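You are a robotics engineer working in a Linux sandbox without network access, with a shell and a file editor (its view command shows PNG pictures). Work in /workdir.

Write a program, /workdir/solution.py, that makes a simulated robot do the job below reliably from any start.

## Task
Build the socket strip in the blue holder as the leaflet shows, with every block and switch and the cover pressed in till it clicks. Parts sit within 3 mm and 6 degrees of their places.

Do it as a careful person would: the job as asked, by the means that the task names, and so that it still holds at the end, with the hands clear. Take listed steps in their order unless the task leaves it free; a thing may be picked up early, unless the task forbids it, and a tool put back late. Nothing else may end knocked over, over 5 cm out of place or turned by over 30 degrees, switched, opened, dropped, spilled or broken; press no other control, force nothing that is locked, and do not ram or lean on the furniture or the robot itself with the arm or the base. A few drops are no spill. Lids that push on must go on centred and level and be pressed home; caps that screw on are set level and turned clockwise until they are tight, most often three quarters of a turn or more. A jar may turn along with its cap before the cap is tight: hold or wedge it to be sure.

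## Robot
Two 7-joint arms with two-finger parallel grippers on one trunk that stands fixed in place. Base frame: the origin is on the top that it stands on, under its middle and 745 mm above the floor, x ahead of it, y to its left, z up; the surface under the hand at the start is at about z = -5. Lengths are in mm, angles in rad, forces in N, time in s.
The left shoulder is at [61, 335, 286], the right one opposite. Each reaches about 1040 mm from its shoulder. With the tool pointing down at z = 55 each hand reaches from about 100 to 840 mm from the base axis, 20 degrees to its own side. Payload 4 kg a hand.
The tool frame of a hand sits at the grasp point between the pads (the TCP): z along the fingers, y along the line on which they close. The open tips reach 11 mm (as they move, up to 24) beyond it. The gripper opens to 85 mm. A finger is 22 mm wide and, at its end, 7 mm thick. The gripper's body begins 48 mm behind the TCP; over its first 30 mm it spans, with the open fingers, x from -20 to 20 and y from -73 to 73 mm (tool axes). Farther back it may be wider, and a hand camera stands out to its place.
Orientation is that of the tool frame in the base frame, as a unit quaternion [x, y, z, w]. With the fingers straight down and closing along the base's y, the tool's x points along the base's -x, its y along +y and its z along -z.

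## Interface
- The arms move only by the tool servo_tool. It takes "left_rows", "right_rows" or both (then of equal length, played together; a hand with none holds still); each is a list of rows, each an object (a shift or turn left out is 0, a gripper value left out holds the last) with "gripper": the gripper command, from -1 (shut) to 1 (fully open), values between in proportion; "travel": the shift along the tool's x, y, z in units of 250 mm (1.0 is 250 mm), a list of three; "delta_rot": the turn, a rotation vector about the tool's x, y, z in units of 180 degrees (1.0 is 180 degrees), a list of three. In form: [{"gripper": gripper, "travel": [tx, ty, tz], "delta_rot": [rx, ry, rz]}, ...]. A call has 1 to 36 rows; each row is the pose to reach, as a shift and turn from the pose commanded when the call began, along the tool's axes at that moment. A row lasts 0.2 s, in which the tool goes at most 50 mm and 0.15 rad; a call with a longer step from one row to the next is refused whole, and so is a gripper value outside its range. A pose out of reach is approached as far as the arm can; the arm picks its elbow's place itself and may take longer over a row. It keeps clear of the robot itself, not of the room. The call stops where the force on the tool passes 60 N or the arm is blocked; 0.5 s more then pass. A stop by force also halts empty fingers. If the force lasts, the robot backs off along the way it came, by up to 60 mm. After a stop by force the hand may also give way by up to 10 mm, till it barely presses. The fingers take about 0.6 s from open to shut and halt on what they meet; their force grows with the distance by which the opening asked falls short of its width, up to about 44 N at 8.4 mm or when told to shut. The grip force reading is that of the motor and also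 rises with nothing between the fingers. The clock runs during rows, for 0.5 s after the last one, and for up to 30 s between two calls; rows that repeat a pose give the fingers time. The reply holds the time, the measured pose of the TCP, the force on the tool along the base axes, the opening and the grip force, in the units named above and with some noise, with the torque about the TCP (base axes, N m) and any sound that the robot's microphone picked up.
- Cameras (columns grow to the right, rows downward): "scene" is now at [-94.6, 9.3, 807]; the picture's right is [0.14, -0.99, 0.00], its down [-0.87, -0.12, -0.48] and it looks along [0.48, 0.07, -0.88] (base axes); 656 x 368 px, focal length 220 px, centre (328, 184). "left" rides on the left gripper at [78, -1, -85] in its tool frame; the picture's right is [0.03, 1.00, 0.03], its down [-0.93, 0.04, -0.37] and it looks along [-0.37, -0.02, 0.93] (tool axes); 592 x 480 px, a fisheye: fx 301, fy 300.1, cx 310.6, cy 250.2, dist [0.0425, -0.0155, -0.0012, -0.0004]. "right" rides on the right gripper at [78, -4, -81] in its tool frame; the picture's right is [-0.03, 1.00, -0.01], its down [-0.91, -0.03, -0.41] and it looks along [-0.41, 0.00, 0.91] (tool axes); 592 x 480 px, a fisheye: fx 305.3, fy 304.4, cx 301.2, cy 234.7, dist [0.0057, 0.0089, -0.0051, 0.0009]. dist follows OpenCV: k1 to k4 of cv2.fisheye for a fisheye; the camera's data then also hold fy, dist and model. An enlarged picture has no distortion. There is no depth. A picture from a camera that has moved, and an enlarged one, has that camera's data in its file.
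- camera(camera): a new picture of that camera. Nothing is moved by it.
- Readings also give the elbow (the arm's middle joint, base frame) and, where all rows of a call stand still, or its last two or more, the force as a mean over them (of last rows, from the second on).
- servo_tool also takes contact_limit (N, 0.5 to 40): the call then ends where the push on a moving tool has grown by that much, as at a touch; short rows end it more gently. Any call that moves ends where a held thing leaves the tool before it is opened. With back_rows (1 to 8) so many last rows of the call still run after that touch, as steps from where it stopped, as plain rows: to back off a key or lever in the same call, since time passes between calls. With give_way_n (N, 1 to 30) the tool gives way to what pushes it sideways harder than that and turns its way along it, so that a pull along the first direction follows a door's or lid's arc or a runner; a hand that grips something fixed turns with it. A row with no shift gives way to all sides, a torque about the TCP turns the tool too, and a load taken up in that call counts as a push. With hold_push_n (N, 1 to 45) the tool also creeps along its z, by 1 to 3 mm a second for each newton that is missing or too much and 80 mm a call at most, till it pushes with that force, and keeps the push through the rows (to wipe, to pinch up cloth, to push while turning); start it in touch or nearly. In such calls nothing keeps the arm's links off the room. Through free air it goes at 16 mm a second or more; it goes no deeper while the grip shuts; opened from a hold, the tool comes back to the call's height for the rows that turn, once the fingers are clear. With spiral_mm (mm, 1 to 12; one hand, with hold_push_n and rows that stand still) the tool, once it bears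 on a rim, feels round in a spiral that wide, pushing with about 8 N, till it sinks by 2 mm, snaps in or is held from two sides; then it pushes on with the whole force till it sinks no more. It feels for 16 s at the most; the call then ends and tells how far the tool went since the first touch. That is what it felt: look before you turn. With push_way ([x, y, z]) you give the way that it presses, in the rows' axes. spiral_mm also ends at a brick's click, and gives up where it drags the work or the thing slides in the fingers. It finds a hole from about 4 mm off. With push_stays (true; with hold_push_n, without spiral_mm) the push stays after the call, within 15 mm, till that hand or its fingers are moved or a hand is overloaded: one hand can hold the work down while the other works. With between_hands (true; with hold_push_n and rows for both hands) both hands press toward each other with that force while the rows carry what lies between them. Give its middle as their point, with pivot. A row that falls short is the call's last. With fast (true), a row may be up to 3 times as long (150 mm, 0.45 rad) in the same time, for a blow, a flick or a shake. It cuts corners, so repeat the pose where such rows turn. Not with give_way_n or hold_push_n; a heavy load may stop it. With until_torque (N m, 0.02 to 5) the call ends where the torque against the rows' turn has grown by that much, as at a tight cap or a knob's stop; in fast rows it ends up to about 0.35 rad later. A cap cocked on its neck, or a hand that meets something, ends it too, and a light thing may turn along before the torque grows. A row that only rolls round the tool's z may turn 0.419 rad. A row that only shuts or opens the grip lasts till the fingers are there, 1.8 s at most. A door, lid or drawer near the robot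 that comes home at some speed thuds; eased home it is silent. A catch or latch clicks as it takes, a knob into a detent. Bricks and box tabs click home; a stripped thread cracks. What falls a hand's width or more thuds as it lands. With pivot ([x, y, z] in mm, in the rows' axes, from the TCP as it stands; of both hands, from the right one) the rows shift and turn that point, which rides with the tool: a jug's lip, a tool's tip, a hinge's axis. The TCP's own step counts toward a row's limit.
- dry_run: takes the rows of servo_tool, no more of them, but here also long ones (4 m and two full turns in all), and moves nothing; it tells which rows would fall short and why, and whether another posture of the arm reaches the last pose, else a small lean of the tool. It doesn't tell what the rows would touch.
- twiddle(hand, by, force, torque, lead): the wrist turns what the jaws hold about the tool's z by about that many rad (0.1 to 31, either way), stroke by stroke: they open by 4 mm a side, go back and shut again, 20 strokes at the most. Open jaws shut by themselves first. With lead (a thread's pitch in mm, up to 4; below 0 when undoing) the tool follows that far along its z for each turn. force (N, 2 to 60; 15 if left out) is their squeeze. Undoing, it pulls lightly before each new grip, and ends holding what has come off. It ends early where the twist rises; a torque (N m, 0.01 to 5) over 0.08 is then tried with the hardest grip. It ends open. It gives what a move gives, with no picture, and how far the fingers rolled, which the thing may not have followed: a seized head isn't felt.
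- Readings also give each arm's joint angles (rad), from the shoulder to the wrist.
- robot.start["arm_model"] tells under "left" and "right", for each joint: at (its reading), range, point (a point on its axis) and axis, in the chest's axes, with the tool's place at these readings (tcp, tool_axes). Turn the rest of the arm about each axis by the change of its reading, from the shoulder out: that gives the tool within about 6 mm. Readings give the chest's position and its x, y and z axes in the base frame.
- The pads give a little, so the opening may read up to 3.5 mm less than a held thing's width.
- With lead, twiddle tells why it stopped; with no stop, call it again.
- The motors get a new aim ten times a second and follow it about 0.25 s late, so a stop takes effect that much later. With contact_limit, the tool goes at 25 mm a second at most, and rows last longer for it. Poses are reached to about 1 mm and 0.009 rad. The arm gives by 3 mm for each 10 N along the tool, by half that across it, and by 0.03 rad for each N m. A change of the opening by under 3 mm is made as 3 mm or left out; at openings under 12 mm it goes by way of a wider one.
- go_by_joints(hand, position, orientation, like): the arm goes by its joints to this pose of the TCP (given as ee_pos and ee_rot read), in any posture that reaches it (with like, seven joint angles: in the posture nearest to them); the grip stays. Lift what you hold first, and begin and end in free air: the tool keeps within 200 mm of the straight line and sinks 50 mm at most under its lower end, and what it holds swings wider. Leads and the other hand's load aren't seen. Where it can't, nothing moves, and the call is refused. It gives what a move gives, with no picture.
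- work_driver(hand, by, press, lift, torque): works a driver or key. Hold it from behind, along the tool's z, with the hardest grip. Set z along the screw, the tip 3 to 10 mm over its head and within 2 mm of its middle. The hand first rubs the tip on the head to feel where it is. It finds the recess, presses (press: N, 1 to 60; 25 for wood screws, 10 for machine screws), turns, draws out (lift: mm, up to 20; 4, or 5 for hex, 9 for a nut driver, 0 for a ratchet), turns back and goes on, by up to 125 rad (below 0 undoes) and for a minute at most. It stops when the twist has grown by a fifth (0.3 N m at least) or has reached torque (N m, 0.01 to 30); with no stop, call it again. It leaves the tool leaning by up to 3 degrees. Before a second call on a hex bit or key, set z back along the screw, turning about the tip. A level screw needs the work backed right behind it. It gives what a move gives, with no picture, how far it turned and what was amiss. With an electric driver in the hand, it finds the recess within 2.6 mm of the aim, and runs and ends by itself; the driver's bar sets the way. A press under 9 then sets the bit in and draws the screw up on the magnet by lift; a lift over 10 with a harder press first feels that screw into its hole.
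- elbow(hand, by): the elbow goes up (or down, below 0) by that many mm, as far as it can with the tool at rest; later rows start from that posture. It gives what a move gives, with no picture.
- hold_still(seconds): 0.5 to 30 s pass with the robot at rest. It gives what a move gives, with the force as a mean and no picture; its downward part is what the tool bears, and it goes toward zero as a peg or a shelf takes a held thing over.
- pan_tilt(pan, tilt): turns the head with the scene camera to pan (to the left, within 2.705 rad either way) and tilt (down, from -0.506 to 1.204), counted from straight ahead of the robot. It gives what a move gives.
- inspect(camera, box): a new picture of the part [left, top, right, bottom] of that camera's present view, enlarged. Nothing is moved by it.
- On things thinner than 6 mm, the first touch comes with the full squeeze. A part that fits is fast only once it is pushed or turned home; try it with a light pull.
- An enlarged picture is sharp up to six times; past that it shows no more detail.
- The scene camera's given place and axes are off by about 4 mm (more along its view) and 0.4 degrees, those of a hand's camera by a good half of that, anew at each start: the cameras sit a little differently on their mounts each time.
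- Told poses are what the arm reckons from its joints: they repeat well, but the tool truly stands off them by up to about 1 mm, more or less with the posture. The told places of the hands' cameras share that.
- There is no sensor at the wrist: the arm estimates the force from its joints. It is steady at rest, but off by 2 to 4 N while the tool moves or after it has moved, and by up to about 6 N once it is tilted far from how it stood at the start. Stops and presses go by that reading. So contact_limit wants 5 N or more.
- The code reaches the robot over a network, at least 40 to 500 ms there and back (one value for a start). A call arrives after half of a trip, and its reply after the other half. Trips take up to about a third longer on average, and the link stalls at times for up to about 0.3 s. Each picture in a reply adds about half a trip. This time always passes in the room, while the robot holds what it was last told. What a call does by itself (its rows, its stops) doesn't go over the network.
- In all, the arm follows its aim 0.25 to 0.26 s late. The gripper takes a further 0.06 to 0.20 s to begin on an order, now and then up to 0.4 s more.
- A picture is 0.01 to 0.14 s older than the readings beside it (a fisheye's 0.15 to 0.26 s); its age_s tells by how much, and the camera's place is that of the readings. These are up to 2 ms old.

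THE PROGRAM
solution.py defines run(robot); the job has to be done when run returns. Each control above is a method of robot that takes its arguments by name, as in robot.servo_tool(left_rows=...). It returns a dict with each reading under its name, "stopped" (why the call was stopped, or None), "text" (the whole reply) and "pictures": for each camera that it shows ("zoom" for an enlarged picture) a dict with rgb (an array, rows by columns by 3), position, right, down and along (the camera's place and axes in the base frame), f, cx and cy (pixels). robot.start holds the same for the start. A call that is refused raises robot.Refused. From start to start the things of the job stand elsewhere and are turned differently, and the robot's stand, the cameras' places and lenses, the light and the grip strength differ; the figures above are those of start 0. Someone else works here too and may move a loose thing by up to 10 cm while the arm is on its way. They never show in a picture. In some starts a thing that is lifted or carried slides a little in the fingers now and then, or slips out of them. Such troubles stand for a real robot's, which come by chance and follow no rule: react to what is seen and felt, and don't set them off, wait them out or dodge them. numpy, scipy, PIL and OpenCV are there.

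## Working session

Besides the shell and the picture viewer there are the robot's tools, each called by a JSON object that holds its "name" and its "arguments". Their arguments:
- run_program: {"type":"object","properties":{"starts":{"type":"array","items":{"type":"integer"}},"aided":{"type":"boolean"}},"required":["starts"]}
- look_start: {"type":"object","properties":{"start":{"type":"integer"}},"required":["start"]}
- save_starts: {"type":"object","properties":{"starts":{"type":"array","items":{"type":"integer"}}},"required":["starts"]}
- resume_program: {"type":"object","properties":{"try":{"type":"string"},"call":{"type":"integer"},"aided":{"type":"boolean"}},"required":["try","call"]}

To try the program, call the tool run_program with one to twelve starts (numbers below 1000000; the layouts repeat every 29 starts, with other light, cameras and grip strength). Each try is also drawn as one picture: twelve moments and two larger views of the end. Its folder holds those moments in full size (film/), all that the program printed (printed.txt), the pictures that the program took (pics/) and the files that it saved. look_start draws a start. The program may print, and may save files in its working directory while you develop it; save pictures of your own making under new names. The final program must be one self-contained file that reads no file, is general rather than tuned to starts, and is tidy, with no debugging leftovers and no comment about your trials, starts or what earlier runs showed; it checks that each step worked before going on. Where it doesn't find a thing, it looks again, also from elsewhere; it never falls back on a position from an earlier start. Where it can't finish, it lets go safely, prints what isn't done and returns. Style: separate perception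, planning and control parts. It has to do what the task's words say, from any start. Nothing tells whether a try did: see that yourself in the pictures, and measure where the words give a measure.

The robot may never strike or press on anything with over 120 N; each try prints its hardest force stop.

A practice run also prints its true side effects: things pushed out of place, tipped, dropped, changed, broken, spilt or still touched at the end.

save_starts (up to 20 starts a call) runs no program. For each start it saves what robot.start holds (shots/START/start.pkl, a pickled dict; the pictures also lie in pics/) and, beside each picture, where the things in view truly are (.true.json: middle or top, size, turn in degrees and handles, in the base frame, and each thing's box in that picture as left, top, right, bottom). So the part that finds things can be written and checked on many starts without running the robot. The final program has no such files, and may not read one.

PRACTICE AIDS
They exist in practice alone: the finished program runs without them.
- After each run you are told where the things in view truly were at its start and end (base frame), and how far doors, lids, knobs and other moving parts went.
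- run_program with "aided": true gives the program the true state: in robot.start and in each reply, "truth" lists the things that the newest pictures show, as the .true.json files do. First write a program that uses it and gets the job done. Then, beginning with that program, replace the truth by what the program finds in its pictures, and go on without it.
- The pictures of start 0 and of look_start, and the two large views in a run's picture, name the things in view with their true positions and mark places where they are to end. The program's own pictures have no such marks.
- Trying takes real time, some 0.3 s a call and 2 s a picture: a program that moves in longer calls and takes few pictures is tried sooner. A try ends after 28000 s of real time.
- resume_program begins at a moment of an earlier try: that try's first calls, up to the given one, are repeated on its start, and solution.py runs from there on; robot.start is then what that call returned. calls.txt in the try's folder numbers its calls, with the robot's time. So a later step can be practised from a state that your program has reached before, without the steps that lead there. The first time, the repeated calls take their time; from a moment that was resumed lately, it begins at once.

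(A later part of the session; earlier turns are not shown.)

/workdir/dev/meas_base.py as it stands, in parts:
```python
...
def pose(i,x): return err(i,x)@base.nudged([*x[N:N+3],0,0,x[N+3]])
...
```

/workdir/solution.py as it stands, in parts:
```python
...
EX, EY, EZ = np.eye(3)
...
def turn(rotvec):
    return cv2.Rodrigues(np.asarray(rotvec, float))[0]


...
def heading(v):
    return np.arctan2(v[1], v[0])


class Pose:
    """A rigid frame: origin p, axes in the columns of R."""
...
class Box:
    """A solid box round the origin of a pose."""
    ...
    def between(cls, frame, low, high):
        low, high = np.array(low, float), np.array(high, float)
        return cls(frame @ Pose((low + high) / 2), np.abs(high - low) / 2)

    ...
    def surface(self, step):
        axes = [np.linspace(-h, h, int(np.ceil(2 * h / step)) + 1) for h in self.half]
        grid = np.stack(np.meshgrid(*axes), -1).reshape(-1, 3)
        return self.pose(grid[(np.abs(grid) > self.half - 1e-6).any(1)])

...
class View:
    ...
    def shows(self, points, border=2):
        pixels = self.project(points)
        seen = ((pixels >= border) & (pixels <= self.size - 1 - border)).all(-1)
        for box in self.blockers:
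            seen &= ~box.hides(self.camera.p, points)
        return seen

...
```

View /tmp/m.png

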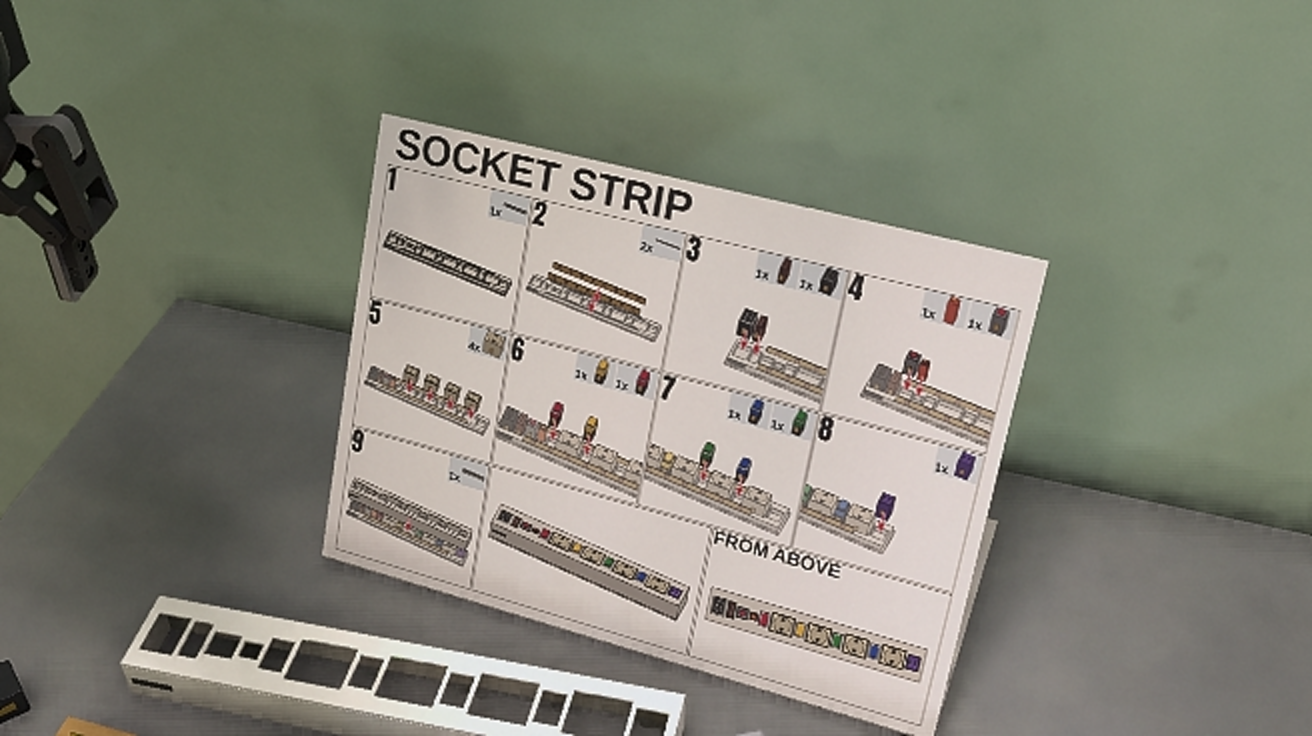

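```bash
cd /workdir; cat > src/15_robot.py <<'E'
# ======================================================================
# Models: the robot
# ======================================================================

UPPER_ARM, FOREARM, WRIST_TO_TCP = 420.8, 314.3, 309.5
JOINT_LOW = np.array([-2.9, -2.0, -2.9, 0.3, -2.8, -1.9, -2.8])
JOINT_HIGH = np.array([2.9, 2.0, 2.9, 2.49, 2.8, 1.9, 2.8])
FULL_OPENING = 85.0
PAD_HALF_WIDTH, PAD_THICKNESS, PAD_LENGTH = 11.0, 6.57, 37.5
FINGERTIPS = np.array([0, 0, 24.0])
FINGERS_DOWN = np.diag([1.0, -1.0, -1.0])


def wrapped(angle):
    return (angle + np.pi) % (2 * np.pi) - np.pi


def tip_reach(opening):
    """How far the fingertips stand beyond the TCP; they swing on links 57 mm long."""
    return np.sqrt(57.15 ** 2 - (opening / 2 - 5) ** 2) - 32.8


def finger_boxes(opening):
    """Both fingers with their linkage, in the tool's frame."""
    half, tip = opening / 2, tip_reach(opening)
    pieces = [(PAD_HALF_WIDTH, half, half + PAD_THICKNESS, tip - PAD_LENGTH, tip),
              (8, half + PAD_THICKNESS, half + 14, tip - 22, tip - 3),
              (10, half + PAD_THICKNESS, half + 21, tip - 40, tip - 22),
              (20, half, half + 34, tip - 62, tip - 41),
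              (20, half, 64 + opening / 9, -95, -48 + opening / 8),
              (20, 0, half, -95, -48)]
    return [Box.between(Pose(), (-x, side * y0, z0), (x, side * y1, z1))
            for x, y0, y1, z0, z1 in pieces for side in (1, -1)]


@lru_cache(maxsize=None)
def hand_balls(opening):
    """The hand and wrist as balls (x, y, z, radius) in the tool's frame."""
    boxes = finger_boxes(opening)
    fine = np.concatenate([box.surface(7) for box in boxes[:4]])
    coarse = np.concatenate([box.surface(20) for box in boxes[4:]])
    body = [(0, 0, -90, 46), (0, 0, -130, 48), (0, 0, -180, 48), (0, 0, -245, 48), (0, 0, -310, 58),
            (85, 0, -95, 31), (55, 0, -120, 30), (-40, 0, -97, 30), (50, 25, -152, 40), (50, -25, -152, 40)]
    return np.concatenate([as_balls(fine, 0), as_balls(coarse, 2), body])


def as_balls(points, radius):
    return np.column_stack([points, np.full(len(points), float(radius))])


class Chain:
    """The kinematics of one arm. Joint values times signs are the robot's own readings."""

    def __init__(self, side):
        sign = 1 if side == "left" else -1
        self.shoulder = np.array([60.0, 330.0 * sign, 285.8])
        self.signs = np.array([-sign, 1, sign, 1, sign, 1, sign])

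    def links(self, q):
        """Elbow, wrist and tool pose."""
        upper = turn(EZ * q[0]) @ turn(EY * q[1])
        fore = upper @ turn(EZ * q[2]) @ turn(EY * q[3])
        hand = fore @ turn(EZ * q[4]) @ turn(EY * q[5]) @ turn(EZ * (q[6] + np.pi))
        elbow = self.shoulder + UPPER_ARM * upper[:, 2]
        wrist = elbow + FOREARM * fore[:, 2]
        return elbow, wrist, Pose(wrist + WRIST_TO_TCP * hand[:, 2], hand)

    def tool(self, q):
        return self.links(q)[2]

    def posture(self, tool, bend):
        """The elbow-up posture for a tool pose with the wrist bent either way (1, -1), if in reach."""
        way = tool.p - WRIST_TO_TCP * tool.R[:, 2] - self.shoulder
        span = np.linalg.norm(way)
        elbow = np.arccos(np.clip((span ** 2 - UPPER_ARM ** 2 - FOREARM ** 2) / (2 * UPPER_ARM * FOREARM), -1, 1))
        lift = np.arccos(way[2] / span) - np.arctan2(FOREARM * np.sin(elbow), UPPER_ARM + FOREARM * np.cos(elbow))
        rest = (turn(EZ * heading(way)) @ turn(EY * (lift + elbow))).T @ tool.R
        roll, pitch = heading(bend * rest[:, 2]), bend * np.arccos(np.clip(rest[2, 2], -1, 1))
        twist = heading(-(turn(EZ * roll) @ turn(EY * pitch)).T @ rest[:, 0])
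        q = np.array([heading(way), lift, 0, elbow, roll, pitch, twist])
        return q if (q > JOINT_LOW).all() and (q < JOINT_HIGH).all() else None

    def with_tips_at(self, q, point):
        """The posture q with shoulder and elbow reset so that the fingertips come near a point."""
        q, free = q.copy(), [0, 1, 3]
        for _ in range(8):
            here = self.tool(q)(FINGERTIPS)
            slopes = np.array([self.tool(q + 1e-3 * step)(FINGERTIPS) - here for step in np.eye(7)[free]]) / 1e-3
            q[free] += np.clip(np.linalg.solve(slopes @ slopes.T + 400 * np.eye(3), slopes @ (point - here)), -0.3, 0.3)
            q[free] = np.clip(q, JOINT_LOW, JOINT_HIGH)[free]
        return q


E
cat > src/00_head.py <<'E'
"""Builds the socket strip in the blue holder as its leaflet shows."""

from functools import lru_cache
from itertools import permutations, product

import cv2
import numpy as np
from scipy.ndimage import distance_transform_edt, map_coordinates
from scipy.spatial.transform import Rotation

E
cat > dev/exp_survey.py <<'E'
import pickle,time
def run(robot):
    t0=time.time(); out={'views':[],'cal':{},'start':robot.start}
    def go(h,x,y,yaw=0,z=345):
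        R=turn(EZ*yaw)@FINGERS_DOWN; T=Pose(np.array([x,y,z])-R[:,0]*78,R); c=Chain(h); q=c.posture(T,1)
        t=time.time(); r=robot.go_by_joints(hand=h,position=T.p.tolist(),orientation=Rotation.from_matrix(T.R).as_quat().tolist(),like=(q*c.signs).tolist())
        print(h,x,y,r['time'],round(time.time()-t,1),np.round(r[h+'_joint angles']-q*c.signs,2),r['stopped']); return r
    go('right',350,-100); go('left',250,580);
    for h,pl in (('right',[(230,-110),(470,-50),(470,-350),(300,-600)]),('left',[(230,110),(470,250),(470,550),(230,580)])):
        for i,(x,y) in enumerate(pl):
            go(h,x,y)
            if y==-600: continue
            r=robot.hold_still(seconds=.5)
            if i==0: out['cal'][h]=robot.inspect(camera=h,box=[150,170,460,480]); out['cal'][h+'_r']=r
            for box in([0,0,330,330],[262,0,592,330]):
                out['views'].append((h,r,robot.inspect(camera=h,box=box)))
    r=robot.pan_tilt(pan=0.3,tilt=0.95)
    out['scene']=robot.camera(camera='scene'); f=out['scene']['pictures']['scene']['f']
    out['zoom']=robot.inspect(camera='scene',box=[int(328-f*.6),int(184-f*.34),int(328+f*.6),int(184+f*.34)])
    pickle.dump(out,open('survey.pkl','wb')); print(time.time()-t0,r['time'])
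E
cat src/*.py dev/exp_survey.py > solution.py
```

```text
(no output)
```

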